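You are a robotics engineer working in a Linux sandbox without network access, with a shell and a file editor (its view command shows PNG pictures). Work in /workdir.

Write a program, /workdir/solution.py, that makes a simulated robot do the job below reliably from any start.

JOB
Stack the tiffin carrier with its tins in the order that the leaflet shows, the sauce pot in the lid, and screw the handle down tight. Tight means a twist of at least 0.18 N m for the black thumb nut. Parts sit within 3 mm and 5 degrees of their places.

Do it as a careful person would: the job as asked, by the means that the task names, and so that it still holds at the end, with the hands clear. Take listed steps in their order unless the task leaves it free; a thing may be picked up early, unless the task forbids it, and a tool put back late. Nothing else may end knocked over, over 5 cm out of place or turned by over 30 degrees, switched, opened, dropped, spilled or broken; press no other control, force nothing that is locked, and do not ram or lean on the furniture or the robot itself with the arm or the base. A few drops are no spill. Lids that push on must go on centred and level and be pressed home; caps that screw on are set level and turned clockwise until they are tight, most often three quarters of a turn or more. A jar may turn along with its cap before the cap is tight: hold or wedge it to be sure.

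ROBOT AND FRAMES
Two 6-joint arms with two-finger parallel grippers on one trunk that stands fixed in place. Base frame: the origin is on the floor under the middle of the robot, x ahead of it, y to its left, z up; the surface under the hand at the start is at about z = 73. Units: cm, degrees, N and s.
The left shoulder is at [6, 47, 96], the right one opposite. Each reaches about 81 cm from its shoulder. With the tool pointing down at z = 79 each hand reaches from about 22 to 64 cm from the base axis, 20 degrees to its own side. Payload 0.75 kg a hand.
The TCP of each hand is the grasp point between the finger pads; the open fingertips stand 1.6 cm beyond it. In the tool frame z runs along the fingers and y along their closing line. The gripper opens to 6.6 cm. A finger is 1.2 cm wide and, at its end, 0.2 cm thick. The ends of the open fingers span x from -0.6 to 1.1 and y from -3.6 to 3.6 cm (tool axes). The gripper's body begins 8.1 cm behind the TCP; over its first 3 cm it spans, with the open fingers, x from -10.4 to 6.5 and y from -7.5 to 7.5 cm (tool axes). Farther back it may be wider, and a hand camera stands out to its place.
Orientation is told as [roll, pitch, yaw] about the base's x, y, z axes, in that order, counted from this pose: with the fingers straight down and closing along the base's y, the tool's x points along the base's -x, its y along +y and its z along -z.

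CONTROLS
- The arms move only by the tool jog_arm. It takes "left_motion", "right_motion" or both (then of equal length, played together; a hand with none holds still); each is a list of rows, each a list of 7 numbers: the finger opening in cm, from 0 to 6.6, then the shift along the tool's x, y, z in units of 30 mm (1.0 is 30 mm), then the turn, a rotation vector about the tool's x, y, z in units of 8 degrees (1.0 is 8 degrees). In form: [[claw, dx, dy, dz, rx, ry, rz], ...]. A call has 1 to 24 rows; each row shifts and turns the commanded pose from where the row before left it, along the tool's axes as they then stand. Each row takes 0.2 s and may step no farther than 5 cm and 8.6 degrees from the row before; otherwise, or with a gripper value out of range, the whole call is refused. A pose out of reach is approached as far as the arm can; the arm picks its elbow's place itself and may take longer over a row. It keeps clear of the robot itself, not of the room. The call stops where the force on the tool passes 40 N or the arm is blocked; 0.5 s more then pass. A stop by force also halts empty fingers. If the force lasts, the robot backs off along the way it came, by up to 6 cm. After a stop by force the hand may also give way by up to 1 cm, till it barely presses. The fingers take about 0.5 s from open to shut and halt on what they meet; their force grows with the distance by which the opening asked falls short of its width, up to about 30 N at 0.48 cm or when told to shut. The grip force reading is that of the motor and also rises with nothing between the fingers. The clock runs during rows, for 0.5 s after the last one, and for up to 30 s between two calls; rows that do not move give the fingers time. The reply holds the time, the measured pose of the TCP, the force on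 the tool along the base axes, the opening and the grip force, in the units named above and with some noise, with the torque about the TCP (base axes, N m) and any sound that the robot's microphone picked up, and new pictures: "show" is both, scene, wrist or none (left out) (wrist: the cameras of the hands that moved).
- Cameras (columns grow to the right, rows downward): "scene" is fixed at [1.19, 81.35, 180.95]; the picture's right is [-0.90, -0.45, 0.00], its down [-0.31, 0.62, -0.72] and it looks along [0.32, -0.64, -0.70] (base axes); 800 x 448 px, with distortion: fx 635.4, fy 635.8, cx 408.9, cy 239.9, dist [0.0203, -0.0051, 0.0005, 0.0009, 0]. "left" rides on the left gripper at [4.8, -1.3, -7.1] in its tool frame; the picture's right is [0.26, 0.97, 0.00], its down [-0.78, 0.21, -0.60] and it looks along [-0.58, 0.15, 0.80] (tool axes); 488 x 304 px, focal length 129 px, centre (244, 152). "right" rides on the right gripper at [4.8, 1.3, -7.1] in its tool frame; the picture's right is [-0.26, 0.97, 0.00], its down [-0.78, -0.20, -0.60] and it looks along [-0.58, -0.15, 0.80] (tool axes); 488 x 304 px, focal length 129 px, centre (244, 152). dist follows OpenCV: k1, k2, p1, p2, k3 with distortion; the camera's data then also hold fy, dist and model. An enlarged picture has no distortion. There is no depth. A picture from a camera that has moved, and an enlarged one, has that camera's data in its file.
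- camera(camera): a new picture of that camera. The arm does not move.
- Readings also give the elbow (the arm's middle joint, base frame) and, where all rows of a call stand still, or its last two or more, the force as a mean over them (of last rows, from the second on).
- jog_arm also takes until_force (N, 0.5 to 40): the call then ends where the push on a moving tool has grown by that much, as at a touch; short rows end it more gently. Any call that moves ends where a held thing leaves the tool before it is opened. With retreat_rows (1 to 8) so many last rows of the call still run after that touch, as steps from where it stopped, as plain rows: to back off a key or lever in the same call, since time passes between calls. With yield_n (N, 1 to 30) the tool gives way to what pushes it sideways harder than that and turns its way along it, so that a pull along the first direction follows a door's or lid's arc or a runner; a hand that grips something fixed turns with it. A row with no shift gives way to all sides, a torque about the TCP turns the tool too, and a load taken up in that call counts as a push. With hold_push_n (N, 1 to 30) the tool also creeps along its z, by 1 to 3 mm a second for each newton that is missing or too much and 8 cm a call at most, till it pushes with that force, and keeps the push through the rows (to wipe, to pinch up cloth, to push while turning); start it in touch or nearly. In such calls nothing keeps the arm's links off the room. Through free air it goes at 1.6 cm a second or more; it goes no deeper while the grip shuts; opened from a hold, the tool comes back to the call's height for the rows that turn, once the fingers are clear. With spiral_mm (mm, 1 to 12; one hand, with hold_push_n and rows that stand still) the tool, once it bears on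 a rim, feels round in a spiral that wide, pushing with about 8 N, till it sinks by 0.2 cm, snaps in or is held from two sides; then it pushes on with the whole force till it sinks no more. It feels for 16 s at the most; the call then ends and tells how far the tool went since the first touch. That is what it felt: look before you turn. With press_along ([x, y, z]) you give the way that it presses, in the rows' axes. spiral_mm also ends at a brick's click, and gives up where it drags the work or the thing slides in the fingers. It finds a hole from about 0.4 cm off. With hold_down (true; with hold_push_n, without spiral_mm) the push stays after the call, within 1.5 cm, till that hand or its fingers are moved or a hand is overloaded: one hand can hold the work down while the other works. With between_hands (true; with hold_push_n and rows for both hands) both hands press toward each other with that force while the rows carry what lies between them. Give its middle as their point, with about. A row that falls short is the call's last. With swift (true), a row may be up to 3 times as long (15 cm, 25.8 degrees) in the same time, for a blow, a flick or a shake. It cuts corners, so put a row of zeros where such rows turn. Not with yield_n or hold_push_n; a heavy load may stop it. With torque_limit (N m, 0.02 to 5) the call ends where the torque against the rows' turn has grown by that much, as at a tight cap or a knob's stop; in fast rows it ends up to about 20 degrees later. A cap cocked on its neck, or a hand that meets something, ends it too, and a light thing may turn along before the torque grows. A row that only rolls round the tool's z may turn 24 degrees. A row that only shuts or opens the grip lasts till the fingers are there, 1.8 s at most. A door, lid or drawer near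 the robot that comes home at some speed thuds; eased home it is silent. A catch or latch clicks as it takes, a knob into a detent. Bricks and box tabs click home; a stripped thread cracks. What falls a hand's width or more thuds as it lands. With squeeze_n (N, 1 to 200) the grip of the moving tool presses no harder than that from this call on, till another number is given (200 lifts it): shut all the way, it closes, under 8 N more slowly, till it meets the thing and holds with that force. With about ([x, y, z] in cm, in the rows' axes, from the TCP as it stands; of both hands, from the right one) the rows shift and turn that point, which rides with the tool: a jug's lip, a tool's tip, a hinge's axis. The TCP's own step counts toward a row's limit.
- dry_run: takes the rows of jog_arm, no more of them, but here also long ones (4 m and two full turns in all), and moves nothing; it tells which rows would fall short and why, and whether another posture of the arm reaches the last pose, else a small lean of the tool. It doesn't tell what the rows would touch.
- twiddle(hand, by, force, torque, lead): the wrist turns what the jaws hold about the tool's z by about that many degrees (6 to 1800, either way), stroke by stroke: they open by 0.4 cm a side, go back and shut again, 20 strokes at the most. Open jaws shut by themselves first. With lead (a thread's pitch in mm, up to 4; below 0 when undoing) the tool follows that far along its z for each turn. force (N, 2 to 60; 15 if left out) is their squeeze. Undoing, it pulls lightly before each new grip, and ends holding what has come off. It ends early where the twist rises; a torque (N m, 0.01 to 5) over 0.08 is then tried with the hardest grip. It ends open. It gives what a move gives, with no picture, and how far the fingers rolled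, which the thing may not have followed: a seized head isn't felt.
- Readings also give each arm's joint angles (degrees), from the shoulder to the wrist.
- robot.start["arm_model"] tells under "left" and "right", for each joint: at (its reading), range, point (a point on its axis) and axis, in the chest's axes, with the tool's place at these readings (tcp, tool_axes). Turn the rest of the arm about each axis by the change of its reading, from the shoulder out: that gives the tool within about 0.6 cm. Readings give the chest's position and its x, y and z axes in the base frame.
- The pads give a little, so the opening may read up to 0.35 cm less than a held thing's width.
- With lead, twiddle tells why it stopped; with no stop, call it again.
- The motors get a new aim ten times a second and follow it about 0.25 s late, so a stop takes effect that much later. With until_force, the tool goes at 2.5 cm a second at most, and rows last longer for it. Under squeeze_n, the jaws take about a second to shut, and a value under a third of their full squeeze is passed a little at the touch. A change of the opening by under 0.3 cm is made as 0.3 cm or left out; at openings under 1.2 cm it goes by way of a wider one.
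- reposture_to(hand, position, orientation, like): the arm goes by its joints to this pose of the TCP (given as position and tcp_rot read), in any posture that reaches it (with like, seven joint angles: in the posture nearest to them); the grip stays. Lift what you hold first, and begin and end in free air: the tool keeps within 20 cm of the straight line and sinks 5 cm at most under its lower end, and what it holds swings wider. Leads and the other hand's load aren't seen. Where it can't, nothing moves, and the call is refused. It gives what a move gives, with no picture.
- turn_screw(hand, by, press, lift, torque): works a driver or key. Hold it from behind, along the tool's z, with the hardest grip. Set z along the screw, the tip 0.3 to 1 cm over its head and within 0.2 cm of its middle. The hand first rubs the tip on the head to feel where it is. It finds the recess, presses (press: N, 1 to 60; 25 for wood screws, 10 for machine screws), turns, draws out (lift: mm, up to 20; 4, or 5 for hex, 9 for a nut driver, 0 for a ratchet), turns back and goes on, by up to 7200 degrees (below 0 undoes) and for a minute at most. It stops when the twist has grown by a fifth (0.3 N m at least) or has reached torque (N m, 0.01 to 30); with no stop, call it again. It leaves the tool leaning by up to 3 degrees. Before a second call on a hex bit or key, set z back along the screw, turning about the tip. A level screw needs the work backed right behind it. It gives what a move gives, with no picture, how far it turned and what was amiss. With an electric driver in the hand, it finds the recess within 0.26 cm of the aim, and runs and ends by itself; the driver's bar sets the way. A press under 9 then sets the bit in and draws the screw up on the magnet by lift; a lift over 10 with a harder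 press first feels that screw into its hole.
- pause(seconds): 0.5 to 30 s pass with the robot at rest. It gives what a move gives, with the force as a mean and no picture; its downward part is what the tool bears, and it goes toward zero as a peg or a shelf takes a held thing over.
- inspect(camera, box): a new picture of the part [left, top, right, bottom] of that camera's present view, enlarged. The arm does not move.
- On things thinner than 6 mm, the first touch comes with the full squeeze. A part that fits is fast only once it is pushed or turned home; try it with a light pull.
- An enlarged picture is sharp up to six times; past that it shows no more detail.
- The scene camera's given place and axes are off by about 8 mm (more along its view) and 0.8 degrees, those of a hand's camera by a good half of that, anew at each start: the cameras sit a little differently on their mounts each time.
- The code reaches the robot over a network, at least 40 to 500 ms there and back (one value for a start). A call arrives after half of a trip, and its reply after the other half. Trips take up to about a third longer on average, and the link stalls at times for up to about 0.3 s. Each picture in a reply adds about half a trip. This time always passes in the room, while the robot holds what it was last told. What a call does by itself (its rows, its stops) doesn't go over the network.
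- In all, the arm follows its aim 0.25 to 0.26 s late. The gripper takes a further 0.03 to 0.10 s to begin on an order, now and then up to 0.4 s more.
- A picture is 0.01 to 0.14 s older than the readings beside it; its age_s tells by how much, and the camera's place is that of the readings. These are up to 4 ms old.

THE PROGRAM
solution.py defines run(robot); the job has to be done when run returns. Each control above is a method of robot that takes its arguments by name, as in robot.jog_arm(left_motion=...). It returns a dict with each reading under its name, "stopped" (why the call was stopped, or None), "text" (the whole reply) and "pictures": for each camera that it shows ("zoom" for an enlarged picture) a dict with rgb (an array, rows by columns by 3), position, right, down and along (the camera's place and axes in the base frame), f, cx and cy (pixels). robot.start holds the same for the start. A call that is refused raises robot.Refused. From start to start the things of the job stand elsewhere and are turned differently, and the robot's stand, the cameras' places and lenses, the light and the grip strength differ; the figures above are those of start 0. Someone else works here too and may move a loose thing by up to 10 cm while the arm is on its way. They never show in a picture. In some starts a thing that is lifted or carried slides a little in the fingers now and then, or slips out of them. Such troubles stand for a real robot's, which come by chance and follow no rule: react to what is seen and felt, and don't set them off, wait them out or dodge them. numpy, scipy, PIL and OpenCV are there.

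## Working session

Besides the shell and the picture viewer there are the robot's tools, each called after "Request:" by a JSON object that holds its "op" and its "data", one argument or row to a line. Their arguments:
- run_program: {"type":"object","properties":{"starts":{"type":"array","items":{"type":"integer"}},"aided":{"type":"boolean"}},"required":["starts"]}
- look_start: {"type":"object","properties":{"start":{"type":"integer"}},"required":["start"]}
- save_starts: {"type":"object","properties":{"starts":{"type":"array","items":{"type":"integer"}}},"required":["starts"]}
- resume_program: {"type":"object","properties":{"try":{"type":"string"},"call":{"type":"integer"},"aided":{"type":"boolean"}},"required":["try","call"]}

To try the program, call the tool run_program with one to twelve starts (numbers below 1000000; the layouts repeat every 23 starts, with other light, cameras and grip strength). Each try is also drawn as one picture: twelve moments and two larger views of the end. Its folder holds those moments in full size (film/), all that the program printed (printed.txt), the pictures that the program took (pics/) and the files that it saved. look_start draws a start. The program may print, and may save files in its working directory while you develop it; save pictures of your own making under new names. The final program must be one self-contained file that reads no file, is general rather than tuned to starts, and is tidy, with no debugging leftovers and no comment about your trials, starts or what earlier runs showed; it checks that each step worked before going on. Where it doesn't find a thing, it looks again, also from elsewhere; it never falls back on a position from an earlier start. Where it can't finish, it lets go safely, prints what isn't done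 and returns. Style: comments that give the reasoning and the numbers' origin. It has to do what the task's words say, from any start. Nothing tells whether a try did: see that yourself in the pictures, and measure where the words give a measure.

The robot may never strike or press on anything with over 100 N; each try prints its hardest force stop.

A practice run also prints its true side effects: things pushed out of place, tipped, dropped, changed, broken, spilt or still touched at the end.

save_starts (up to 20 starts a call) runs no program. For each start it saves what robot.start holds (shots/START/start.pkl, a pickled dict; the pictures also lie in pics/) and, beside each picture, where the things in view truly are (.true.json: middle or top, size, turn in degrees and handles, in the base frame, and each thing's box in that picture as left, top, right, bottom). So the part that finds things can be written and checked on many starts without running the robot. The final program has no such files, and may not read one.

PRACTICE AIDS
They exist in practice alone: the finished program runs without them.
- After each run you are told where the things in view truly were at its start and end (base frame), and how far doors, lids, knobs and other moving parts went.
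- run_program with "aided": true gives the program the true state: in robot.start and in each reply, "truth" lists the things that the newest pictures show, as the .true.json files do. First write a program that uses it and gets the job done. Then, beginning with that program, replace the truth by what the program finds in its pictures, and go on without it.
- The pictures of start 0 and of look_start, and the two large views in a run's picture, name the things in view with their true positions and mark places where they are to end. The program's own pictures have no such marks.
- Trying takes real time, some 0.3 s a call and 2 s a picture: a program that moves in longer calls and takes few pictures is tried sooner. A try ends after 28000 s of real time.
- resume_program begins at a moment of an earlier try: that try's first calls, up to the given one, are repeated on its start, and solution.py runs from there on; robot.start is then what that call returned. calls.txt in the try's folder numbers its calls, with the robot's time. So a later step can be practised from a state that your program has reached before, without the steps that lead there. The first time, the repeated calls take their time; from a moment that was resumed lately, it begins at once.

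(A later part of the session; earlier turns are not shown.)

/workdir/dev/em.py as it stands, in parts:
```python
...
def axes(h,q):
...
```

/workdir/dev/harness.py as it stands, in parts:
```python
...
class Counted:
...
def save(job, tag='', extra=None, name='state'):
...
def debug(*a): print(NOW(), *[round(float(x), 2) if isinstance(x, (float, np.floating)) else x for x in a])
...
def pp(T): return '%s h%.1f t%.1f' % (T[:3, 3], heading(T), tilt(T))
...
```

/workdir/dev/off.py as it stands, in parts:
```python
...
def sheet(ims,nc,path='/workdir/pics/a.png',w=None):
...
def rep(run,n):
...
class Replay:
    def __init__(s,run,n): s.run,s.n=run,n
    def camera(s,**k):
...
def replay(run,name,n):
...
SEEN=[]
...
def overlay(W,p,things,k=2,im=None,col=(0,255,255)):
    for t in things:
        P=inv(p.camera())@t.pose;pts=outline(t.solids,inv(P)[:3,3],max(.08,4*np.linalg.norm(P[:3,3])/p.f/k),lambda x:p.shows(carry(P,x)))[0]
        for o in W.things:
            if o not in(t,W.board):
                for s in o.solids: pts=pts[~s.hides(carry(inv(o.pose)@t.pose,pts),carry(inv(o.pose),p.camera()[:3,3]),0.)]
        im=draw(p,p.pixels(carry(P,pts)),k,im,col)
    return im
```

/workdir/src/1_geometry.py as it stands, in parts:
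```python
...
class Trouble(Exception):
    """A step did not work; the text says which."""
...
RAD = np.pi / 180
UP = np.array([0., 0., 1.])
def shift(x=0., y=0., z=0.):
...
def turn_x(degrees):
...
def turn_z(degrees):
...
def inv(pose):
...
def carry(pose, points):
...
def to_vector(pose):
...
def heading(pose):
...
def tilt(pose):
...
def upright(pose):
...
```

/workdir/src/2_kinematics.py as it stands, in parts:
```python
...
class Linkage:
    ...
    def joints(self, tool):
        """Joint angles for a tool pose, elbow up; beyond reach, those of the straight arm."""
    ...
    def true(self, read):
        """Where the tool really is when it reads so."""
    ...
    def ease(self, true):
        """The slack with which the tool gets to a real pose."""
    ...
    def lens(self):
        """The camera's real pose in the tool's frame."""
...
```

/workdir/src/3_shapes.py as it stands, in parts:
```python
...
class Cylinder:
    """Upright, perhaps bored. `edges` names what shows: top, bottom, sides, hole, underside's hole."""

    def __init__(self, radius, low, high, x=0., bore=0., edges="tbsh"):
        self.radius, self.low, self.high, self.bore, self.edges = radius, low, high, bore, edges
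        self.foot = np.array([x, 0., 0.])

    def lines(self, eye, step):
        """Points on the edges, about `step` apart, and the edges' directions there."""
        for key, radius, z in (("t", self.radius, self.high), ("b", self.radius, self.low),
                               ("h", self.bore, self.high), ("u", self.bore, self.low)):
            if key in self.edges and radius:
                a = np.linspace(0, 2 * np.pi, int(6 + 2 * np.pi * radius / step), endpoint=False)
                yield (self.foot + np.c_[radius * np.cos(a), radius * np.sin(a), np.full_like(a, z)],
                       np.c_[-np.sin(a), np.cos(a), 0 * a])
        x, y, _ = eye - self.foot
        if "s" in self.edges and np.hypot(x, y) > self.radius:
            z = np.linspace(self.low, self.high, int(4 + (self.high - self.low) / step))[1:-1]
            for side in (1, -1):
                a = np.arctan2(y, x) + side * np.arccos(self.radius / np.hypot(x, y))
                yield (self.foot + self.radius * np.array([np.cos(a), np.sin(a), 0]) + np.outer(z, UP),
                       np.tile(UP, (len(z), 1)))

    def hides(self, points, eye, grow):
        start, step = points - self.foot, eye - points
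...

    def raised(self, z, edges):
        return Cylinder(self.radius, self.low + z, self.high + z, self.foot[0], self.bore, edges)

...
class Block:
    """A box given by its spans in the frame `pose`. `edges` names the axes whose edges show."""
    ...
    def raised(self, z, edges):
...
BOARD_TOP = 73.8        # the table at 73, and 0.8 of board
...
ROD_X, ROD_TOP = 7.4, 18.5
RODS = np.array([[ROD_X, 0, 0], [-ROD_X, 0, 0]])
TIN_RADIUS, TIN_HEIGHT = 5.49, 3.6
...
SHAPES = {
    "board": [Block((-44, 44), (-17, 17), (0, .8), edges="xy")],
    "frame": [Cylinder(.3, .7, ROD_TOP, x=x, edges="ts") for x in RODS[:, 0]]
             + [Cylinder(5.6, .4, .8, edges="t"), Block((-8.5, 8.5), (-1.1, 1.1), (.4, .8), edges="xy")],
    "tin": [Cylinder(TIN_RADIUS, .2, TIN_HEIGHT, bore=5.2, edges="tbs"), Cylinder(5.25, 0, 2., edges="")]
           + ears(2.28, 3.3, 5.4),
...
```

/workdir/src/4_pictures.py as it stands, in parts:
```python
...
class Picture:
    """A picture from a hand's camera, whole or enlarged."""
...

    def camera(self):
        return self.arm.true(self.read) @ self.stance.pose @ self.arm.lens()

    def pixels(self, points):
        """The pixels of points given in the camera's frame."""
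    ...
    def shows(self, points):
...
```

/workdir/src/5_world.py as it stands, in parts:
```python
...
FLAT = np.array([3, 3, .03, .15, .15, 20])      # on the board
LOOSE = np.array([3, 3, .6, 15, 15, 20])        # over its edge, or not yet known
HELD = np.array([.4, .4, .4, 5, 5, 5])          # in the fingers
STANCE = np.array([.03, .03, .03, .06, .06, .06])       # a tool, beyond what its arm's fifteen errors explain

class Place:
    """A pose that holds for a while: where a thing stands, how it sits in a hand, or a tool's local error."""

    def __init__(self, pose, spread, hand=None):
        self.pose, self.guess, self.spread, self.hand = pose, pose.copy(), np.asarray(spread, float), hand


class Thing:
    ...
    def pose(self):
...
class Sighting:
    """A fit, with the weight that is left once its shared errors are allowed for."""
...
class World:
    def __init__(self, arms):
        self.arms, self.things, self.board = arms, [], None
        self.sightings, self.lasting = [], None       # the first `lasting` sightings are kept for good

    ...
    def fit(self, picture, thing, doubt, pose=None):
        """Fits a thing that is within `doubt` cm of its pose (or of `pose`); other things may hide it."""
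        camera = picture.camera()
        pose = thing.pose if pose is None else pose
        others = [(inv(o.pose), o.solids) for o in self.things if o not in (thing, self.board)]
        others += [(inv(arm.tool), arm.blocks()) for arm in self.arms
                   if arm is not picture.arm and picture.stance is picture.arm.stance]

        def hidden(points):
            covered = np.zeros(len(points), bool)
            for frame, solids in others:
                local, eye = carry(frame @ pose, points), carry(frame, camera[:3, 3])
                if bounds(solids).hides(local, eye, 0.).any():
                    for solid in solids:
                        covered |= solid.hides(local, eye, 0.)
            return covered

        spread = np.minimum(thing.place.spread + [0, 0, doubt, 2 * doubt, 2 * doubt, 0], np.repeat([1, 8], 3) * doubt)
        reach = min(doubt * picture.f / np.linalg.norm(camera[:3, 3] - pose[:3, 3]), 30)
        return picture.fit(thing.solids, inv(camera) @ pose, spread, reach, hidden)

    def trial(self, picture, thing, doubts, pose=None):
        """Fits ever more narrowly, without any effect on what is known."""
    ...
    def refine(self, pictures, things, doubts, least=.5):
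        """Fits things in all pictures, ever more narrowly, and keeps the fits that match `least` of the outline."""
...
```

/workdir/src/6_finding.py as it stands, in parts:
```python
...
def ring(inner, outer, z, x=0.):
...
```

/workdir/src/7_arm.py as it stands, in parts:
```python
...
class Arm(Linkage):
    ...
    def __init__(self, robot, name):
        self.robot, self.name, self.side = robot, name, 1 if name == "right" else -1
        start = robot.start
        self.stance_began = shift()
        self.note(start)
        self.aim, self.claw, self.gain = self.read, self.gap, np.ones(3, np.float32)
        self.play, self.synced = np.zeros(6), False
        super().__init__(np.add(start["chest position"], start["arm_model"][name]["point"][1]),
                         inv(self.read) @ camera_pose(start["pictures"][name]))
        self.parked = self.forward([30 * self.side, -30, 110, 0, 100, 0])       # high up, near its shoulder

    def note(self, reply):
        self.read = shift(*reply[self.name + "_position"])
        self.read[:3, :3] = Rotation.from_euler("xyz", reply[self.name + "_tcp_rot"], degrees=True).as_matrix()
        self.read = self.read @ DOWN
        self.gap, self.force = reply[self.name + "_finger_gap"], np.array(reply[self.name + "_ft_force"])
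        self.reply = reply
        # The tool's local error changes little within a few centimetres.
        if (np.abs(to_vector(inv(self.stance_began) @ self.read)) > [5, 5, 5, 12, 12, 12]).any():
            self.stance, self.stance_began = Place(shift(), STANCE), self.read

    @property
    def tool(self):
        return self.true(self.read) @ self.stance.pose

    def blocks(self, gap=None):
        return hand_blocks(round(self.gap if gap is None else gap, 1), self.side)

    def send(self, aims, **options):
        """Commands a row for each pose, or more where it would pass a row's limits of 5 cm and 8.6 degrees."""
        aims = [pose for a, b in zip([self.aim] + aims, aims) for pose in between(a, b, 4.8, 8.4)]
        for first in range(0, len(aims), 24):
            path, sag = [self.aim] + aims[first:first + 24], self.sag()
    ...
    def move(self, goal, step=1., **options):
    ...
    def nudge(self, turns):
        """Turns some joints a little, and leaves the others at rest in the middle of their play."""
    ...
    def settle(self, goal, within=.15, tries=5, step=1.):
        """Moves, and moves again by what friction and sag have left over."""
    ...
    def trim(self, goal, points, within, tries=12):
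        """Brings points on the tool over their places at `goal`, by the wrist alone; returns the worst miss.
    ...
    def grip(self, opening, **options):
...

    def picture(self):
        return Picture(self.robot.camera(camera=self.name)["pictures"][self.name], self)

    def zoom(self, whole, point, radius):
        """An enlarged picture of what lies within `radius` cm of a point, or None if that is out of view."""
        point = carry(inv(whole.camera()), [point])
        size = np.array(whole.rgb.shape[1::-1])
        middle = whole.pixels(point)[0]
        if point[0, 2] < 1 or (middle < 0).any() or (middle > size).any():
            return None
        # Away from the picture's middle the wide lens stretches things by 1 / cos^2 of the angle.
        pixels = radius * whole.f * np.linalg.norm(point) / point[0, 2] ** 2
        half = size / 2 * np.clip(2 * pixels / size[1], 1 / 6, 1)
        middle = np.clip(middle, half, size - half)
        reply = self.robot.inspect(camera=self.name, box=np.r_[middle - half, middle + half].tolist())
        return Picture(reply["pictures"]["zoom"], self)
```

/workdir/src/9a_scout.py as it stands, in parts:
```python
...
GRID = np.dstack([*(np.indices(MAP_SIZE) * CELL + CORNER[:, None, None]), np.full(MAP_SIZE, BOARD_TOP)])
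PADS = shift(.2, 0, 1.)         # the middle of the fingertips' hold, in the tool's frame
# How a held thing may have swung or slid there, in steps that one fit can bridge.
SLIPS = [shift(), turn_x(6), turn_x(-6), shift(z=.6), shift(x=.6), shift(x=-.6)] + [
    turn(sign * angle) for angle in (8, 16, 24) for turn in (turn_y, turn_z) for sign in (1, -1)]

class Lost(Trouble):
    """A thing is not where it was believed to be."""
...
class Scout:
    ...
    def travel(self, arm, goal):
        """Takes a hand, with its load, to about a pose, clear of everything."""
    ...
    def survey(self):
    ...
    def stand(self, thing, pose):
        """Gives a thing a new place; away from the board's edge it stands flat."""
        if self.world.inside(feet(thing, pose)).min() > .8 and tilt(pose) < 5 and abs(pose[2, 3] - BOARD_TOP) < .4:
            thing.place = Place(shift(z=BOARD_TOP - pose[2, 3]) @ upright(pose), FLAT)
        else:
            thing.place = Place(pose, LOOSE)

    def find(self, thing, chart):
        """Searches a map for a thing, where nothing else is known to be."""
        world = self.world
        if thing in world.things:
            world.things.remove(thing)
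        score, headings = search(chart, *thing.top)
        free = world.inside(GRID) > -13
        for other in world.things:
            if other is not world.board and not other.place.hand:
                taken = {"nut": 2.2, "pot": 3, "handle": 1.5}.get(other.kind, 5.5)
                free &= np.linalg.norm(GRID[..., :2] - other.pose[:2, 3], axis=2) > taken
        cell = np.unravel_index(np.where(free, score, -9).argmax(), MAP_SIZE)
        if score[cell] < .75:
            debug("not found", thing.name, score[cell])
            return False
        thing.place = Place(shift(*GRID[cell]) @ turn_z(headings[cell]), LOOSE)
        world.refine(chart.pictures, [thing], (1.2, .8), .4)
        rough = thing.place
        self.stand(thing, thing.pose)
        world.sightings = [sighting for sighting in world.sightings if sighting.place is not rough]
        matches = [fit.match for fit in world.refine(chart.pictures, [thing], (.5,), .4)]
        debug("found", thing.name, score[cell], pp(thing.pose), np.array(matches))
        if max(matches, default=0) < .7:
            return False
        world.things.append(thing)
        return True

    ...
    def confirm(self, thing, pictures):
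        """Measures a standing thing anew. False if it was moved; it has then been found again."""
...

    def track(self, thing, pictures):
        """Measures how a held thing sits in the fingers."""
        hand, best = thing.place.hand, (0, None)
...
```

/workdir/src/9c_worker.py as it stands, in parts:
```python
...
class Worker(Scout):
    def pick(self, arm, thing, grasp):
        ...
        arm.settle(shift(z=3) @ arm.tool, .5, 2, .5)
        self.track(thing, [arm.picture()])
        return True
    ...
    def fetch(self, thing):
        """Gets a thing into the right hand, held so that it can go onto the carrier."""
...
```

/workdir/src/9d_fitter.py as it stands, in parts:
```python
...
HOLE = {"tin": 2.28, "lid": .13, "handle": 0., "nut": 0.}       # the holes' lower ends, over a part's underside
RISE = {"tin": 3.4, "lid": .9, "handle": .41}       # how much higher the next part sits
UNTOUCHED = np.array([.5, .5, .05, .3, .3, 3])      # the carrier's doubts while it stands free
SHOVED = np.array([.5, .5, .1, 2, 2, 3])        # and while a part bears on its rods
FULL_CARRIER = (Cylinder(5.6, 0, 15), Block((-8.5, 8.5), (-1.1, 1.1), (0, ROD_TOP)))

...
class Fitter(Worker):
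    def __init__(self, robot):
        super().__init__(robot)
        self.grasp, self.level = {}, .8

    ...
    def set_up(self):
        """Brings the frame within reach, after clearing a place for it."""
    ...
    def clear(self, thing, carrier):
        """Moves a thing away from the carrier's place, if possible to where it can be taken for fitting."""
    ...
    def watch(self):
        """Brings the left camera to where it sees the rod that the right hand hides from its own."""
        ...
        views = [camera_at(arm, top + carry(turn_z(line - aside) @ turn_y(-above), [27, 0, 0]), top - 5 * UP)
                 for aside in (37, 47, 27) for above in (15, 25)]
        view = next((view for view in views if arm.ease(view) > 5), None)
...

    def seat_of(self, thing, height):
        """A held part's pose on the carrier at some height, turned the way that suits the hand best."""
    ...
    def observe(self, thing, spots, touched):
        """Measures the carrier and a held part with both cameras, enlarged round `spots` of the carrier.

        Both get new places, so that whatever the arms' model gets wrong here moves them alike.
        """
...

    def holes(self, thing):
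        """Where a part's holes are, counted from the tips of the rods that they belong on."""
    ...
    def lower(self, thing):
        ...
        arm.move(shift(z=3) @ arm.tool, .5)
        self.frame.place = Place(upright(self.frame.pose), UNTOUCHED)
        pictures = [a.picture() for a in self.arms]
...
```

View /workdir/pics/a.png

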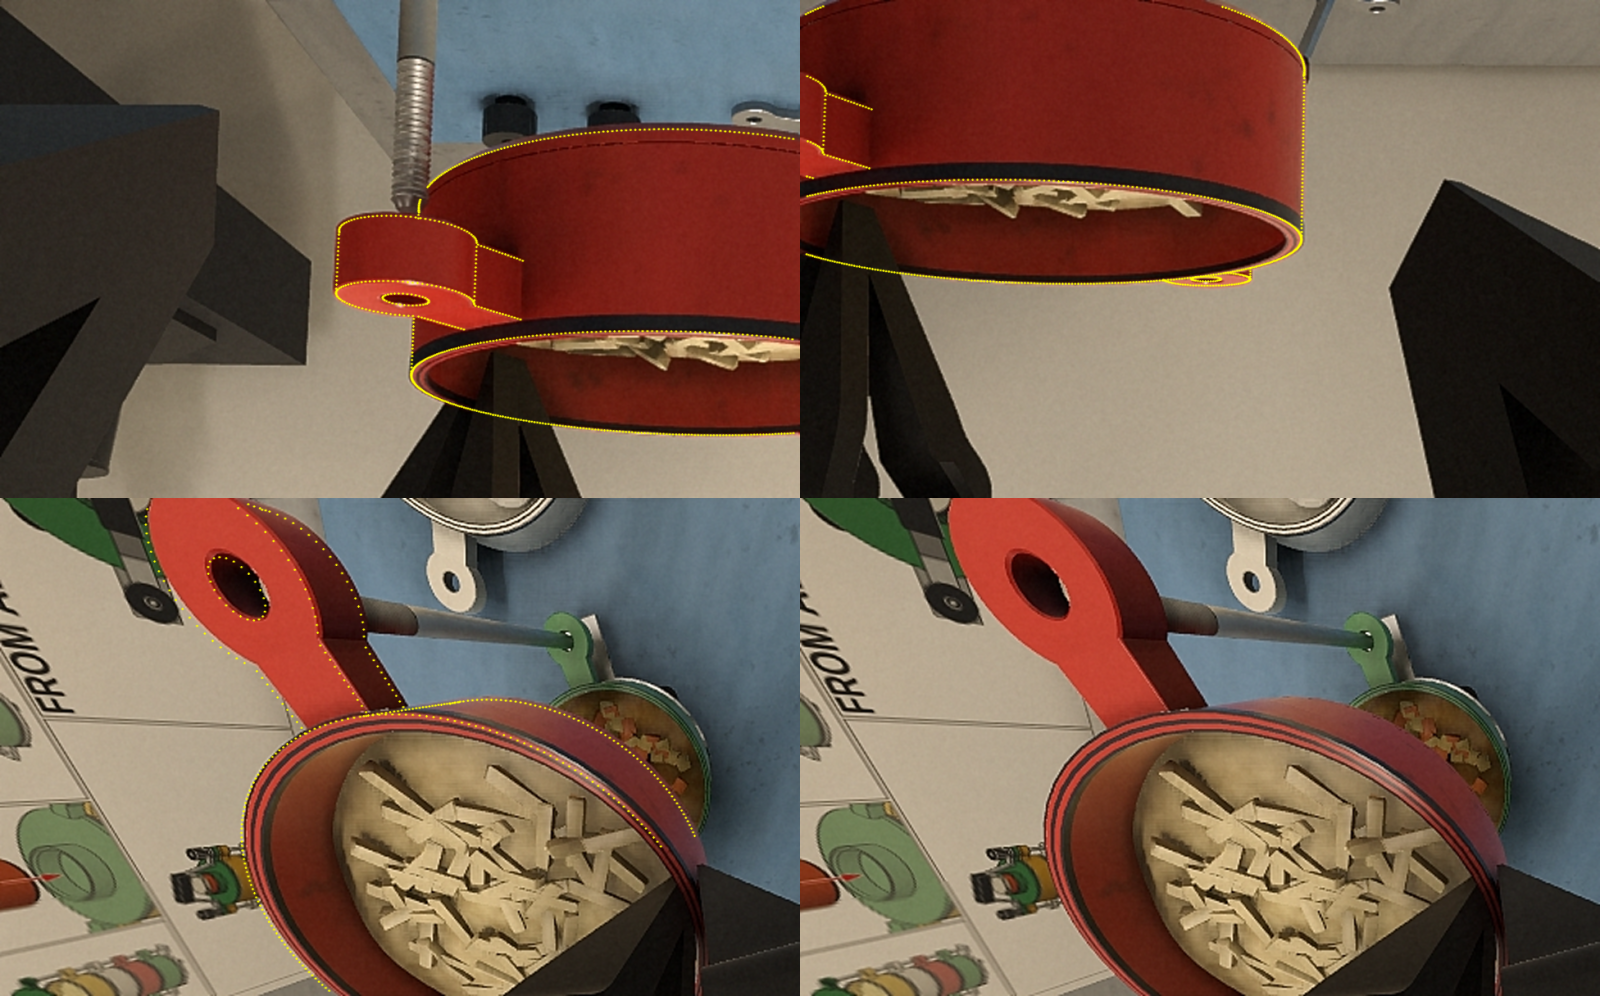

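```bash
cd /workdir && python - <<'E'
def sub(p,a,b,n=1):
    s=open(p).read();assert a in s,(p,a);open(p,'w').write(s.replace(a,b))
sub('src/3_shapes.py','''    """Upright, perhaps bored. `edges` names what shows: top, bottom, sides, hole, underside's hole."""''','''    """Upright, perhaps bored. `edges` names what counts: top, far side of the top, bottom, sides, hole."""''')
sub('src/3_shapes.py','''        for key, radius, z in (("t", self.radius, self.high), ("b", self.radius, self.low),
                               ("h", self.bore, self.high), ("u", self.bore, self.low)):
            if key in self.edges and radius:
                a = np.linspace(0, 2 * np.pi, int(6 + 2 * np.pi * radius / step), endpoint=False)
                yield (self.foot + np.c_[radius * np.cos(a), radius * np.sin(a), np.full_like(a, z)],
                       np.c_[-np.sin(a), np.cos(a), 0 * a])
        x, y, _ = eye - self.foot
''','''        x, y, _ = eye - self.foot
        for key, radius, z in (("t", self.radius, self.high), ("f", self.radius, self.high),
                               ("b", self.radius, self.low), ("h", self.bore, self.high)):
            if key in self.edges and radius:
                a = np.linspace(0, 2 * np.pi, int(6 + 2 * np.pi * radius / step), endpoint=False)
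                a = a[x * np.cos(a) + y * np.sin(a) < radius] if key == "f" else a
                yield (self.foot + np.c_[radius * np.cos(a), radius * np.sin(a), np.full_like(a, z)],
                       np.c_[-np.sin(a), np.cos(a), 0 * a])
''')
sub('src/7_arm.py','''        self.stance_began = shift()
        self.note(start)
''','''        self.read = shift()
        self.note(start)
''')
sub('src/7_arm.py','''        self.read = shift(*reply[self.name + "_position"])
''','''        before, self.read = self.read, shift(*reply[self.name + "_position"])
''')
sub('src/7_arm.py','''        # The tool's local error changes little within a few centimetres.
        if (np.abs(to_vector(inv(self.stance_began) @ self.read)) > [5, 5, 5, 12, 12, 12]).any():
            self.stance, self.stance_began = Place(shift(), STANCE), self.read
''','''        # The tool's local error outlasts small moves.
        if (np.abs(to_vector(inv(before) @ self.read)) > [6, 6, 6, 12, 12, 12]).any():
            self.stance = Place(shift(), STANCE)
''')
sub('src/5_world.py','''    def __init__(self, pose, spread, hand=None):
        self.pose, self.guess, self.spread, self.hand = pose, pose.copy(), np.asarray(spread, float), hand''','''    def __init__(self, pose, spread, hand=None, guess=None):
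        self.pose, self.spread, self.hand = pose, np.asarray(spread, float), hand
        self.guess = pose if guess is None else guess''')
sub('src/5_world.py','''def __init__(self, arms):''','''def __init__(self, arms):''')
sub('src/5_world.py','''

class Place:''','''BENT = np.array([.15, .15, .15, .6, .6, .6])        # the same under a load or a push


def on_board(pose):
    return shift(z=BOARD_TOP - pose[2, 3]) @ upright(pose)


class Place:''')
sub('src/9a_scout.py','''abs(pose[2, 3] - BOARD_TOP) < .4:
            thing.place = Place(shift(z=BOARD_TOP - pose[2, 3]) @ upright(pose), FLAT)''','''abs(pose[2, 3] - BOARD_TOP) < 1:
            thing.place = Place(on_board(pose), FLAT)''')
s=open('src/9a_scout.py').read()
s=s[:s.index('    def track')]+'''    def track(self, thing, picture):
        """Measures how a held thing sits in the fingers, in a picture from that hand."""
        hand, fits = thing.place.hand, []
        for slip in SLIPS:
            fit = self.world.trial(picture, thing, (.5, .2), hand.tool @ PADS @ slip @ inv(PADS) @ thing.place.pose)
            fits += [fit] if fit else []
            if fit and fit.match > .92:
                break
        best = max(fits, key=lambda fit: fit.match, default=None)
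        if not best or best.match < .5:
            raise Lost(thing)
        before = thing.place.pose
        thing.place = Place(hand.lens() @ best.found, HELD, hand)
        self.world.sightings.append(Sighting(best, thing.place))
        debug("track", thing.name, best.match, len(fits), to_vector(inv(PADS) @ thing.place.pose @ inv(before) @ PADS))


'''
s=s.replace('''SLIPS = [shift(), turn_x(6), turn_x(-6), shift(z=.6), shift(x=.6), shift(x=-.6)] + [
    turn(sign * angle) for angle in (8, 16, 24) for turn in (turn_y, turn_z) for sign in (1, -1)]''','''SLIPS = [shift(), turn_x(4), turn_x(-4), shift(z=.6), shift(x=.6), shift(x=-.6)] + [
    turn(sign * angle) for angle in (3, 8, 16, 24) for turn in (turn_y, turn_z) for sign in (1, -1)]''')
open('src/9a_scout.py','w').write(s)
sub('src/9c_worker.py','self.track(thing, [arm.picture()])','self.track(thing, arm.picture())')
s=open('src/9d_fitter.py').read()
a=s.index('        Both get new places');b=s.index('    def holes')
s=s[:a]+'''        The cameras and both things get new places: it is the one against the other that counts here.
        """
        world, frame = self.world, self.frame
        for arm in self.arms:
            arm.stance = Place(arm.stance.pose, BENT, guess=shift())
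        frame.place = Place(frame.pose, SHOVED if touched else FLAT, guess=on_board(frame.pose))
        pictures = [arm.picture() for arm in self.arms]
        self.track(thing, pictures[1])
        fits = world.refine(pictures, [frame, thing], (.6, .3), .4)
        debug("whole", np.array([fit.match for fit in fits]), pp(frame.pose), "holes", self.holes(thing).ravel() * 10)
        if len(fits) < 3:
            raise Lost(frame)
        zooms = [whole.arm.zoom(whole, point, 2.5) for whole in pictures for point in carry(frame.pose, spots)
                 if whole.shows(carry(inv(whole.camera()), [point]))[0]]
        fits = world.refine(zooms, [frame, thing], (.2, .1), .3)
        if zooms: debug("zooms", np.array([fit.match for fit in fits]), pp(frame.pose), "holes", self.holes(thing).ravel() * 10)

'''+s[b:]
s=s.replace('''UNTOUCHED = np.array([.5, .5, .05, .3, .3, 3])      # the carrier's doubts while it stands free
SHOVED = np.array([.5, .5, .1, 2, 2, 3])        # and while a part bears on its rods''','''SHOVED = np.array([.5, .5, .1, 2, 2, 3])        # the carrier's doubts while a part bears on its rods''').replace("Place(upright(self.frame.pose), UNTOUCHED)","Place(on_board(self.frame.pose), FLAT)").replace('"tin": 3.4','"tin": 3.6')
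open('src/9d_fitter.py','w').write(s)
E
cd dev; cat > t7.py <<'E'
from off import *
import off
off.debug=lambda*a:None
def rel(job,t,p):
    f=job.world.trial(p,t,(.15,.08) if p.f>130 else (.3,.15))
    if not f: return None
    a=p.pixels(carry(f.found,f.points));b=p.pixels(carry(inv(p.camera())@t.pose,f.points));return np.abs(a-b).mean(),f.match
for edges,low,R in (('tbs',.2,5.49),('fbs',.2,5.49),('fbs',.1,5.49),('fbs',0,5.49)):
  SHAPES['tin'][0]=Cylinder(R,low,3.6,bore=5.2,edges=edges);print(edges,low)
  for n in (74,84,100,153,162):
    job,a,k=replay('024','observe',n);SEEN.clear();a[0].solids=tuple(SHAPES['tin']);job.observe(*a,**k)
    r=[rel(job,a[0],p) for p in SEEN]
    print(n,job.holes(a[0]).ravel()*10,'px',np.array([x[0] for x in r if x]),'m',np.array([x[1] for x in r if x]),'R',to_vector(job.right.stance.pose))
E
python t7.py
```

```text
tbs 0.2
74 [  4.98   6.01   6.13   6.06 -11.75   4.8 ] px [0.33 0.38 1.49 1.46 0.56] m [0.77 0.62 0.59 0.85 0.48] R [-0.03 -0.05  0.05  0.27 -0.05  0.14]
84 [ -0.06  -0.83 -15.74   0.04   0.43 -10.48] px [0.18 0.34 0.6  0.42 0.8 ] m [0.9  0.88 0.76 0.78 0.93] R [ 0.02  0.01  0.06 -0.17  0.09 -0.06]
100 [  -0.84    1.31 -157.67   -0.8     0.08 -154.39] px [0.62 0.33 4.22 0.26 0.58] m [0.95 0.89 0.93 0.9  0.7 ] R [-0.01  0.04  0.06  0.76 -0.03 -0.12]
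153 [-1.27  1.3   5.7  -1.26  0.08  5.21] px [0.11 0.48 0.19 0.31 2.29] m [0.91 0.91 0.8  0.82 0.78] R [ 0.02  0.01 -0.05 -0.09 -0.07 -0.02]
162 [  0.45   0.54 -15.22   0.54   0.64 -20.4 ] px [0.26 0.38 0.6  0.3  0.62] m [0.91 0.88 0.83 0.78 0.9 ] R [-0.01 -0.05 -0.08  0.31 -0.17  0.44]
fbs 0.2
74 [  3.87 -14.01   6.7    5.29   6.38   4.81] px [0.25 0.71 1.14 0.86 1.31] m [0.92 0.93 0.8  0.75 0.87] R [-0.02 -0.03  0.1  -0.01 -0.19  0.02]
84 [ -0.07  -1.29 -16.07   0.06   0.53 -10.38] px [0.31 0.39 0.44 0.51 0.8 ] m [0.89 0.93 0.78 0.73 0.94] R [ 0.    0.03  0.06 -0.05  0.1  -0.25]
100 [  -0.1    -1.21 -154.31   -0.1    -0.21 -154.49] px [0.4  0.35 0.92 1.4  0.38] m [0.83 0.91 0.8  0.86 0.84] R [-0.03  0.04  0.08  0.61  0.24 -0.34]
153 [-1.28  1.14  5.55 -1.28  0.07  5.34] px [0.26 0.45 1.08 0.47 2.09] m [0.91 0.94 0.75 0.82 0.93] R [ 0.01  0.02 -0.07 -0.06 -0.04 -0.08]
162 [  0.82  -0.76 -16.9    0.86   1.02 -19.81] px [0.32 0.34 0.53 0.35 0.64] m [0.91 0.87 0.84 0.77 0.87] R [-0.   -0.02 -0.05  0.65 -0.68  0.11]
fbs 0.1
74 [  3.77 -13.75   7.22   5.13   6.27   5.86] px [0.25 0.56 0.44 0.73 1.01] m [0.94 0.91 0.74 0.69 0.91] R [ 0.06  0.04  0.04 -0.01 -0.23 -0.11]
84 [ -0.01  -1.61 -16.06   0.12   0.68 -10.16] px [0.39 0.34 0.51 0.53 0.84] m [0.89 0.92 0.84 0.72 0.93] R [ 0.01  0.05  0.05  0.07  0.09 -0.34]
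100 [  -0.02   -1.62 -154.64   -0.      0.36 -153.34] px [0.44 0.22 1.03 1.   0.31] m [0.93 0.91 0.86 0.91 0.89] R [ 0.01  0.08  0.05  0.7   0.02 -0.52]
153 [-1.16  0.87  5.23 -1.16  0.24  5.23] px [0.29 0.44 0.24 0.77 2.  ] m [0.89 0.96 0.68 0.68 0.93] R [-0.    0.02 -0.07  0.03 -0.05 -0.15]
162 [  0.89  -0.88 -16.96   0.93   1.2  -19.7 ] px [0.42 0.32 0.46 0.56 0.66] m [0.94 0.88 0.8  0.76 0.83] R [ 0.    0.01 -0.06  0.75 -0.7   0.02]
fbs 0
74 [  3.92 -13.98   7.13   5.33   6.35   5.36] px [0.35 0.81 0.32 0.54 1.29] m [0.89 0.89 0.66 0.76 0.85] R [ 0.01  0.01  0.04  0.04 -0.17 -0.03]
84 [  0.02  -1.89 -16.12   0.16   0.68 -10.14] px [0.56 0.34 0.55 0.57 0.85] m [0.91 0.93 0.84 0.73 0.95] R [ 0.01  0.07  0.05  0.14  0.07 -0.41]
100 [   0.18   -1.94 -154.43    0.2     0.39 -153.32] px [0.45 0.28 1.58 0.91 0.46] m [0.92 0.91 0.9  0.86 0.92] R [ 0.    0.08  0.03  0.68 -0.1  -0.55]
153 [-1.15  0.55  5.63 -1.15  0.46  5.79] px [0.32 0.5  1.15 0.86 2.09] m [0.88 0.96 0.55 0.75 0.94] R [ 0.04  0.07 -0.11  0.08 -0.03 -0.19]
162 [  0.42  -0.48 -14.02   0.55   1.21 -20.02] px [0.53 0.47 0.4  0.33 0.79] m [0.93 0.89 0.84 0.77 0.89] R [-0.06 -0.02 -0.03  0.16  0.18 -0.02]
```

```bash
cd /workdir/dev && cat > t8.py <<'E'
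from off import *
ims=[]
for a,b in ((155,158),(164,167),(102,105),(76,79)):
    w=rep('024',a)[1];z=rep('024',b)[1];k=z['f']/w['f']
    M=np.array([[k,0,z['cx']-.5-k*(w['cx']-.5)],[0,k,z['cy']-.5-k*(w['cy']-.5)]])
    W=cv2.warpAffine(w['rgb'],M,(488,304),flags=cv2.INTER_CUBIC);print(k,np.array(z['position'])-w['position'],z.get('age_s'),w.get('age_s'))
    ims.append(np.clip(128+2*(W.astype(int)-z['rgb']),0,255).astype(np.uint8))
sheet(ims,2,w=700)
E
python t8.py
```

```text
1.7678018575851395 [-0.01 -0.01 -0.05] 0.041 0.029
1.0247678018575852 [-0.01  0.   -0.03] 0.043 0.027
1.770123839009288 [0.01 0.   0.  ] 0.042 0.032
1.5131578947368423 [0.01 0.01 0.01] 0.042 0.045
```

View /workdir/pics/a.png

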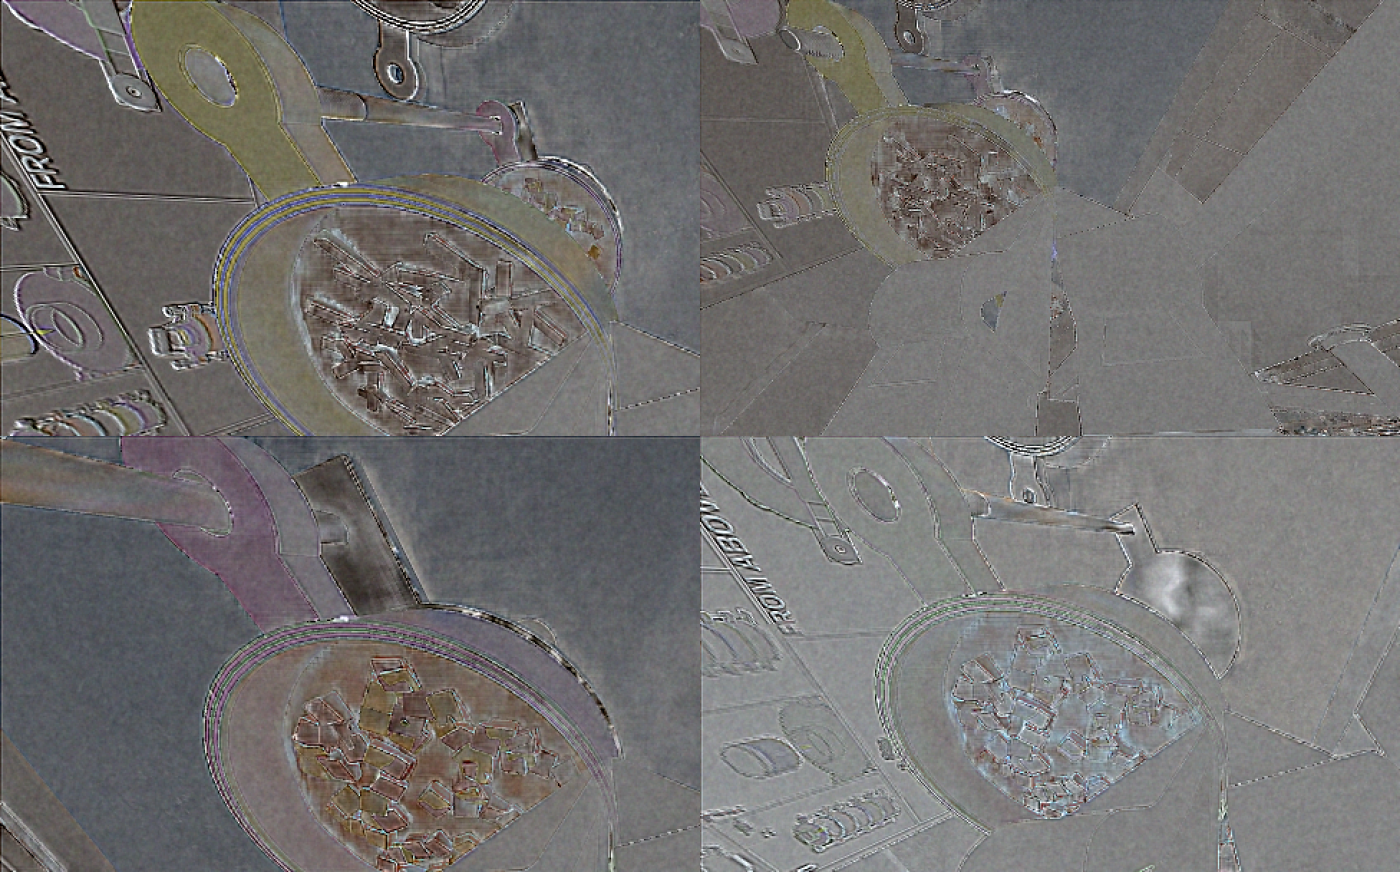

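```bash
cd /workdir && python - <<'E'
def sub(p,a,b,n=1):
    s=open(p).read();assert a in s,(p,a);open(p,'w').write(s.replace(a,b))
sub('src/3_shapes.py','bore=5.2, edges="tbs")','bore=5.2, edges="fbs")')
sub('src/4_pictures.py','''    def camera(self):
        return self.arm.true(self.read) @ self.stance.pose @ self.arm.lens()
''','''    def tool(self):
        return self.arm.true(self.read) @ self.stance.pose

    def camera(self):
        return self.tool() @ self.arm.lens()

    def pose_of(self, thing):
        """Where a thing was when the picture was taken."""
        return self.tool() @ thing.place.pose if thing.place.hand is self.arm else thing.pose
''')
sub('src/5_world.py','pose = thing.pose if pose is None else pose','pose = picture.pose_of(thing) if pose is None else pose')
sub('src/7_arm.py','''    def picture(self):
        return Picture(self.robot.camera(camera=self.name)["pictures"][self.name], self)
''','''    def develop(self, data):
        """A picture also tells the newest reading: the arm creeps on for a second after a move."""
        picture = Picture(data, self)
        self.read = picture.read
        return picture

    def picture(self):
        return self.develop(self.robot.camera(camera=self.name)["pictures"][self.name])
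''')
sub('src/7_arm.py','return Picture(reply["pictures"]["zoom"], self)','return self.develop(reply["pictures"]["zoom"])')
sub('dev/off.py','P=inv(p.camera())@t.pose;','P=inv(p.camera())@p.pose_of(t);')
sub('src/9a_scout.py','''        thing.place = Place(shift(*GRID[cell]) @ turn_z(headings[cell]), LOOSE)
''','''        # Of the two headings that look alike, keep to the one that the thing had.
        flipped = bool(thing.place) and np.cos((headings[cell] - heading(thing.pose)) * RAD) < 0
        thing.place = Place(shift(*GRID[cell]) @ turn_z(headings[cell] + 180 * flipped), LOOSE)
''')
s=open('src/9d_fitter.py').read()
head=s[:s.index('    def seat_of')]
a=head.index('HOLE =');b=head.index('SHOVED')
head=head[:a]+'''# pose: where a part ends, in the frame's axes. leads: its points that have to find their way in,
# which are its holes' lower ends or the middle of its underside. entry: how far above its end they do.
Seat = collections.namedtuple("Seat", "pose leads entry")
BASE_HEIGHT = .8


def seats(order):
    """The parts' names and seats, in the order in which they go on."""
    def on_rods(z, hole):
        return Seat(shift(z=z), RODS + hole * UP, ROD_TOP - z - hole)

    lid, middle = BASE_HEIGHT + 4 * TIN_HEIGHT, np.zeros((1, 3))
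    handle, nuts = lid + .9, lid + .9 + .41     # the thicknesses of the lid's and the handle's ears
    plan = {f"{colour} tin": on_rods(BASE_HEIGHT + i * TIN_HEIGHT, 2.28) for i, colour in enumerate(order)}
    plan |= {"lid": on_rods(lid, .13), "pot": Seat(shift(z=lid + .42), middle, 1.18), "handle": on_rods(handle, 0)}
    return plan | {f"nut {i + 1}": Seat(shift(x, 0, nuts), middle, ROD_TOP - nuts) for i, x in enumerate(RODS[:, 0])}


'''+head[b:]
head=head.replace("self.grasp, self.level = {}, .8","self.grasp, self.seat = {}, {}")
s=head+'''    def facing(self, thing):
        """A held part's seat, turned the way that suits the right hand and the left camera."""
        seat = self.seat[thing.name]

        def worth(angle):
            tool = self.frame.pose @ seat.pose @ turn_z(angle) @ shift(z=seat.entry) @ inv(thing.place.pose)
            # The fingers should be beside a round part as the left camera sees it, not before it.
            hiding = abs(tool[:3, 1] @ carry(turn_z(heading(self.frame.pose) - WATCH), [1, 0, 0]))
            return min(self.right.ease(tool), 30) - 10 * hiding - abs(self.right.joints(tool)[5]) / 30

        angle = max(range(0, 360, 180 if len(seat.leads) == 2 else 10), key=worth)
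        return seat._replace(pose=seat.pose @ turn_z(angle))

    def offsets(self, thing, seat):
        """Where a part's leads are, counted from where they end."""
        return carry(inv(self.frame.pose @ seat.pose) @ thing.pose, seat.leads) - seat.leads

    def over(self, thing, seat, height):
        """The tool's pose that holds a part level at some height over its seat."""
        return upright(self.frame.pose @ seat.pose @ shift(z=height)) @ inv(thing.place.pose)

    def observe(self, thing, seat, touched, zoomed):
        """Measures the carrier and a part with both cameras, and returns the part's offsets.

        The cameras and the carrier get new places: it is the one thing against the other that counts here.
        """
        world, frame = self.world, self.frame
        for arm in self.arms:
            arm.stance = Place(arm.stance.pose, BENT, guess=shift())
        frame.place = Place(frame.pose, SHOVED if touched else FLAT, guess=on_board(frame.pose))
        pictures = [arm.picture() for arm in (self.left, self.right)]
        if thing.place.hand:
            self.track(thing, pictures[1])
        fits = world.refine(pictures, [frame, thing], (.6, .3), .4)
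        debug("whole", np.array([fit.match for fit in fits]), pp(frame.pose), (self.offsets(thing, seat) - seat.entry * UP).ravel() * 10)
        if len(fits) < 3:
            raise Lost(frame)
        if zoomed:
            zooms = [whole.arm.zoom(whole, point, 2.5) for whole in pictures for point in carry(thing.pose, seat.leads)
                     if len(seat.leads) == 1 or whole.shows(carry(inv(whole.camera()), [point]))[0]]
            fits = world.refine([zoom for zoom in zooms if zoom], [frame, thing], (.2, .1), .3)
            debug("zooms", np.array([fit.match for fit in fits]), pp(frame.pose), (self.offsets(thing, seat) - seat.entry * UP).ravel() * 10)
        return self.offsets(thing, seat)

    def line_up(self, thing, seat):
        """Brings a held part's leads to 7 mm over their entries. A hole is 0.7 mm wider all round than a rod."""
        arm = self.right
        arm.settle(self.over(thing, seat, seat.entry + 1.5), .3, 3)
        self.observe(thing, seat, touched=False, zoomed=False)
        arm.settle(self.over(thing, seat, seat.entry + .7), .2)
        self.observe(thing, seat, touched=False, zoomed=True)
        worst = arm.trim(self.over(thing, seat, seat.entry + .7), carry(thing.place.pose, seat.leads), .035)
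        debug("trimmed", worst, (self.offsets(thing, seat) - seat.entry * UP).ravel() * 10)

    def approach(self, thing):
        seat = self.facing(thing)
        self.travel(self.right, self.over(thing, seat, seat.entry + 3.5))
        self.watch()
        self.confirm(self.frame, [self.left.picture()])
        return seat

    def thread(self, thing, seat):
        """Gets a part's holes onto both rods, or the pot into its ring."""
        arm = self.right
        for _ in range(5):
            self.line_up(thing, seat)
            # The shoulder alone lowers the hand by a centimetre; the other joints stick where they are.
            arm.nudge([0, 1.3, 0, 0, 0, 0])
            height = self.offsets(thing, seat)[:, 2].min()
            debug("plunged", (self.offsets(thing, seat) - seat.entry * UP).ravel() * 10)
            arm.move(shift(z=max(seat.entry - 1.2, .3) - height) @ arm.tool, .3)
            offsets = self.observe(thing, seat, touched=True, zoomed=True)
            if offsets[:, 2].max() < seat.entry - .45 and np.abs(offsets[:, :2]).max() < .3:
                return
            arm.move(shift(z=seat.entry + 1 - offsets[:, 2].min()) @ arm.tool, .5)
        raise Trouble(f"the {thing.name} would not go on")

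    def lower(self, thing, seat):
        """Slides a threaded part down, and lets go where it sits."""
        arm = self.right
        self.frame.place = Place(on_board(self.frame.pose), FLAT)
        for height in np.arange(.7, self.offsets(thing, seat)[:, 2].min() - .5, 2.)[::-1]:
            arm.move(self.over(thing, seat, height), .4)
        if seat.entry > 4:
            self.observe(thing, seat, touched=True, zoomed=False)
        arm.settle(self.over(thing, seat, -.05), .15, 2, .3)
        debug("seated", self.offsets(thing, seat).ravel() * 10, arm.force)
        thing.place = Place(thing.pose, HELD)
        arm.grip(self.grasp[arm].opening)
        arm.move(shift(z=3) @ arm.tool, .5)
        offsets = self.observe(thing, seat, touched=False, zoomed=True)
        debug("released", offsets.ravel() * 10, tilt(thing.pose))
        self.add_to_carrier(thing, seat)

    def add_to_carrier(self, thing, seat):
        self.world.things.remove(thing)
        self.frame.solids += tuple(solid.moved(*seat.pose[[0, 2], 3]) for solid in thing.solids)
        if thing.kind in ("tin", "lid"):
            self.frame.top = *thing.top[:2], seat.pose


'''
s=s.replace("for aside in (37, 47, 27)","for aside in (WATCH, WATCH + 10, WATCH - 10)").replace("FULL_CARRIER =","WATCH = 37      # degrees between the line of the rods and the left camera's view, away from the right arm\nFULL_CARRIER =")
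open('src/9d_fitter.py','w').write(s)
sub('src/3_shapes.py','''    def raised(self, z, edges):
        return Cylinder(self.radius, self.low + z, self.high + z, self.foot[0], self.bore, edges)''','''    def moved(self, x, z):
        return Cylinder(self.radius, self.low + z, self.high + z, self.foot[0] + x, self.bore, self.edges)''')
sub('src/3_shapes.py','''    def raised(self, z, edges):
        return Block(*np.c_[-self.half, self.half], shift(z=z) @ self.pose, edges)''','''    def moved(self, x, z):
        return Block(*np.c_[-self.half, self.half], shift(x, 0, z) @ self.pose, self.edges)''')
E
cat > dev/r1.py <<'E'
def run(robot):
    job=Fitter(Counted(robot));t0=time.time()
    job.survey();job.seat=seats(('green','red','white','yellow'));save(job,'surveyed')
    job.set_up();save(job,'set up')
    for n in list(job.seat)[:7]:
        t=job.part[n];job.fetch(t);save(job,'fetched '+n);seat=job.approach(t);job.thread(t,seat);job.lower(t,seat);save(job,'lowered '+n)
    print('real',time.time()-t0)
E
dev/mk.sh r1.py
```

```text
(no output)
```

Request:
{"op": "run_program", "data": {
  "starts": [5],
  "aided": true
}}

```text
start 5: the program ran to its end; ended at 786 s after 611 calls; force stops 0; side effects: none; picture: runs/025_start5/film.png
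truly, at the start (base frame, cm): green enamel tin middle [38.0, -26.8, 75.6], turned -90.0 degrees; red enamel tin middle [53.5, 14.2, 75.6], turned -90.0 degrees; white enamel tin middle [53.5, -26.8, 75.6], turned -90.0 degrees; yellow enamel tin middle [32.9, 17.9, 75.6], turned 98.0 degrees; carrier lid middle [51.8, 36.0, 74.6], turned -157.0 degrees; orange sauce pot middle [37.8, 34.1, 75.1], turned -163.0 degrees; carrier handle middle [51.4, -48.8, 76.4], turned -21.0 degrees; black thumb nut middle [37.8, -45.9, 74.8], turned 65.0 degrees; black thumb nut middle [32.9, -45.1, 74.8], turned -177.0 degrees; carrier frame middle [47.5, -6.3, 83.0], turned -90.0 degrees; blue prep board middle [44.5, -6.3, 73.4], turned -90.0 degrees; tiffin leaflet middle [74.8, -8.6, 86.3], turned -91.0 degrees
truly, at the end (base frame, cm): green enamel tin middle [44.0, -12.9, 76.4], turned -57.0 degrees; red enamel tin middle [44.1, -12.8, 80.0], turned -57.0 degrees; white enamel tin middle [44.0, -12.9, 83.6], turned 123.0 degrees; yellow enamel tin middle [44.0, -12.9, 87.2], turned 123.0 degrees; carrier lid middle [44.0, -12.9, 89.8], turned 123.0 degrees; orange sauce pot middle [44.0, -12.9, 90.7], turned 13.0 degrees; carrier handle middle [44.0, -12.9, 92.4], turned 123.0 degrees; black thumb nut middle [37.8, -45.9, 74.8], turned 65.0 degrees; black thumb nut middle [32.9, -45.1, 74.8], turned -177.0 degrees; carrier frame middle [44.0, -12.9, 83.0], turned -57.0 degrees; blue prep board middle [44.5, -6.3, 73.4], turned -90.0 degrees; tiffin leaflet middle [74.8, -8.6, 86.3], turned -91.0 degrees
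m handle 0.89 moved 0.12 [ 51.41 -48.97  73.92] h159.2 t0.1
[546] at handle [-0.03  0.03  0.03  0.04  0.11  0.12] [-2.5 -0.5  2.4]
[547] shut 1.7 1.64 [ 0.04  0.06  0.16  0.16 -0.14  0.12]
[549] track handle 0.87 22 [ 0.16 -0.03 -0.22 -0.28 -1.64  0.03]
SAVED 549 fetched handle
[552] confirm frame 0.75 moved 0.33 [ 44.15 -13.    73.79] h122.9 t0.0
[555] track handle 0.89 22 [-0.19 -0.14  0.6  -1.44  3.8   0.23]
[555] whole [0.74 0.81 0.77 0.89] [ 44.2  -12.95  73.79] h122.5 t0.0 [-0.15 -0.77 15.31  0.14 -0.94  6.01]
[558] track handle 0.87 22 [ 0.24  0.15  0.02  2.46 -2.61 -0.24]
[558] whole [0.71 0.74 0.81 0.87] [ 44.17 -12.97  73.79] h122.5 t0.0 [ 0.8   1.39  4.91  0.95  0.41 11.67]
[561] zooms [0.48 0.53 0.71 0.6  0.62 0.71] [ 44.22 -12.91  73.8 ] h122.4 t0.0 [ 0.59  1.    5.21  0.74 -0.96 11.66]
[571] trimmed 0.05 [-0.08 -0.52  6.26  0.1  -0.4  13.43]
[572] plunged [-0.02 -1.04 -5.37  0.14 -0.92  1.46]
[575] track handle 0.86 22 [ 0.06 -0.03 -0.3   0.51 -1.98  0.07]
[575] whole [0.71 0.75 0.67 0.84] [ 44.16 -13.07  73.77] h122.6 t0.4 [ -0.88  -0.21 -10.24  -0.52   0.14   0.07]
[578] zooms [0.44 0.5  0.72 0.51 0.61 0.71] [ 44.19 -12.92  73.78] h122.5 t0.3 [ -0.03  -0.04 -10.37   0.16  -0.33  -2.79]
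[584] track handle 0.85 22 [ 0.15  0.05 -0.07  1.2  -1.8   0.19]
[584] whole [0.74 0.84 0.73 0.84] [ 44.25 -13.15  73.79] h122.4 t0.1 [-2.18  1.32 16.11 -2.17  0.95 17.74]
[587] track handle 0.84 22 [ 0.   -0.02  0.05 -0.31  0.13 -0.07]
[587] whole [0.72 0.84 0.69 0.8 ] [ 44.2  -13.14  73.79] h122.9 t0.0 [0.58 0.12 7.3  0.59 0.82 8.85]
[590] zooms [0.47 0.52 0.78 0.6  0.5  0.61] [ 44.18 -13.04  73.8 ] h122.5 t0.1 [ 1.42 -0.36  4.89  1.44  0.73  7.36]
[594] trimmed 0.02 [-0.17 -0.08  5.88 -0.12 -0.14  9.48]
[595] plunged [ 0.3  -0.27 -4.57  0.33 -0.23 -1.57]
[598] track handle 0.86 22 [ 0.03 -0.01 -0.27 -1.3  -1.29 -0.49]
[598] whole [0.71 0.74 0.6  0.78] [ 44.08 -13.06  73.72] h122.7 t0.9 [ -1.77  -1.47  -9.48  -1.77  -0.71 -10.62]
[601] zooms [0.43 0.43 0.61 0.63 0.67 0.57] [ 44.08 -12.99  73.75] h122.8 t0.9 [ -0.59  -1.24 -10.06  -0.54  -2.02 -13.82]
[603] seated [2.21 2.62 6.89 2.21 2.95 6.94] [-0.4 -2.4 18.7]
[607] whole [0.77 0.81 0.74 0.91] [ 44.29 -13.13  73.8 ] h122.6 t0.0 [ -0.71  -0.69 -23.91  -0.71   0.43 -23.78]
[611] zooms [0.75 0.45 0.6  0.64 0.49 0.76 0.78 0.7 ] [ 44.3  -13.06  73.8 ] h122.6 t0.0 [ -0.33  -0.57 -22.86  -0.32   0.82 -24.15]
[611] released [-0.33 -0.57  1.14 -0.32  0.82 -0.15] 0.49
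SAVED 611 lowered handle
real 782.9067227840424
```

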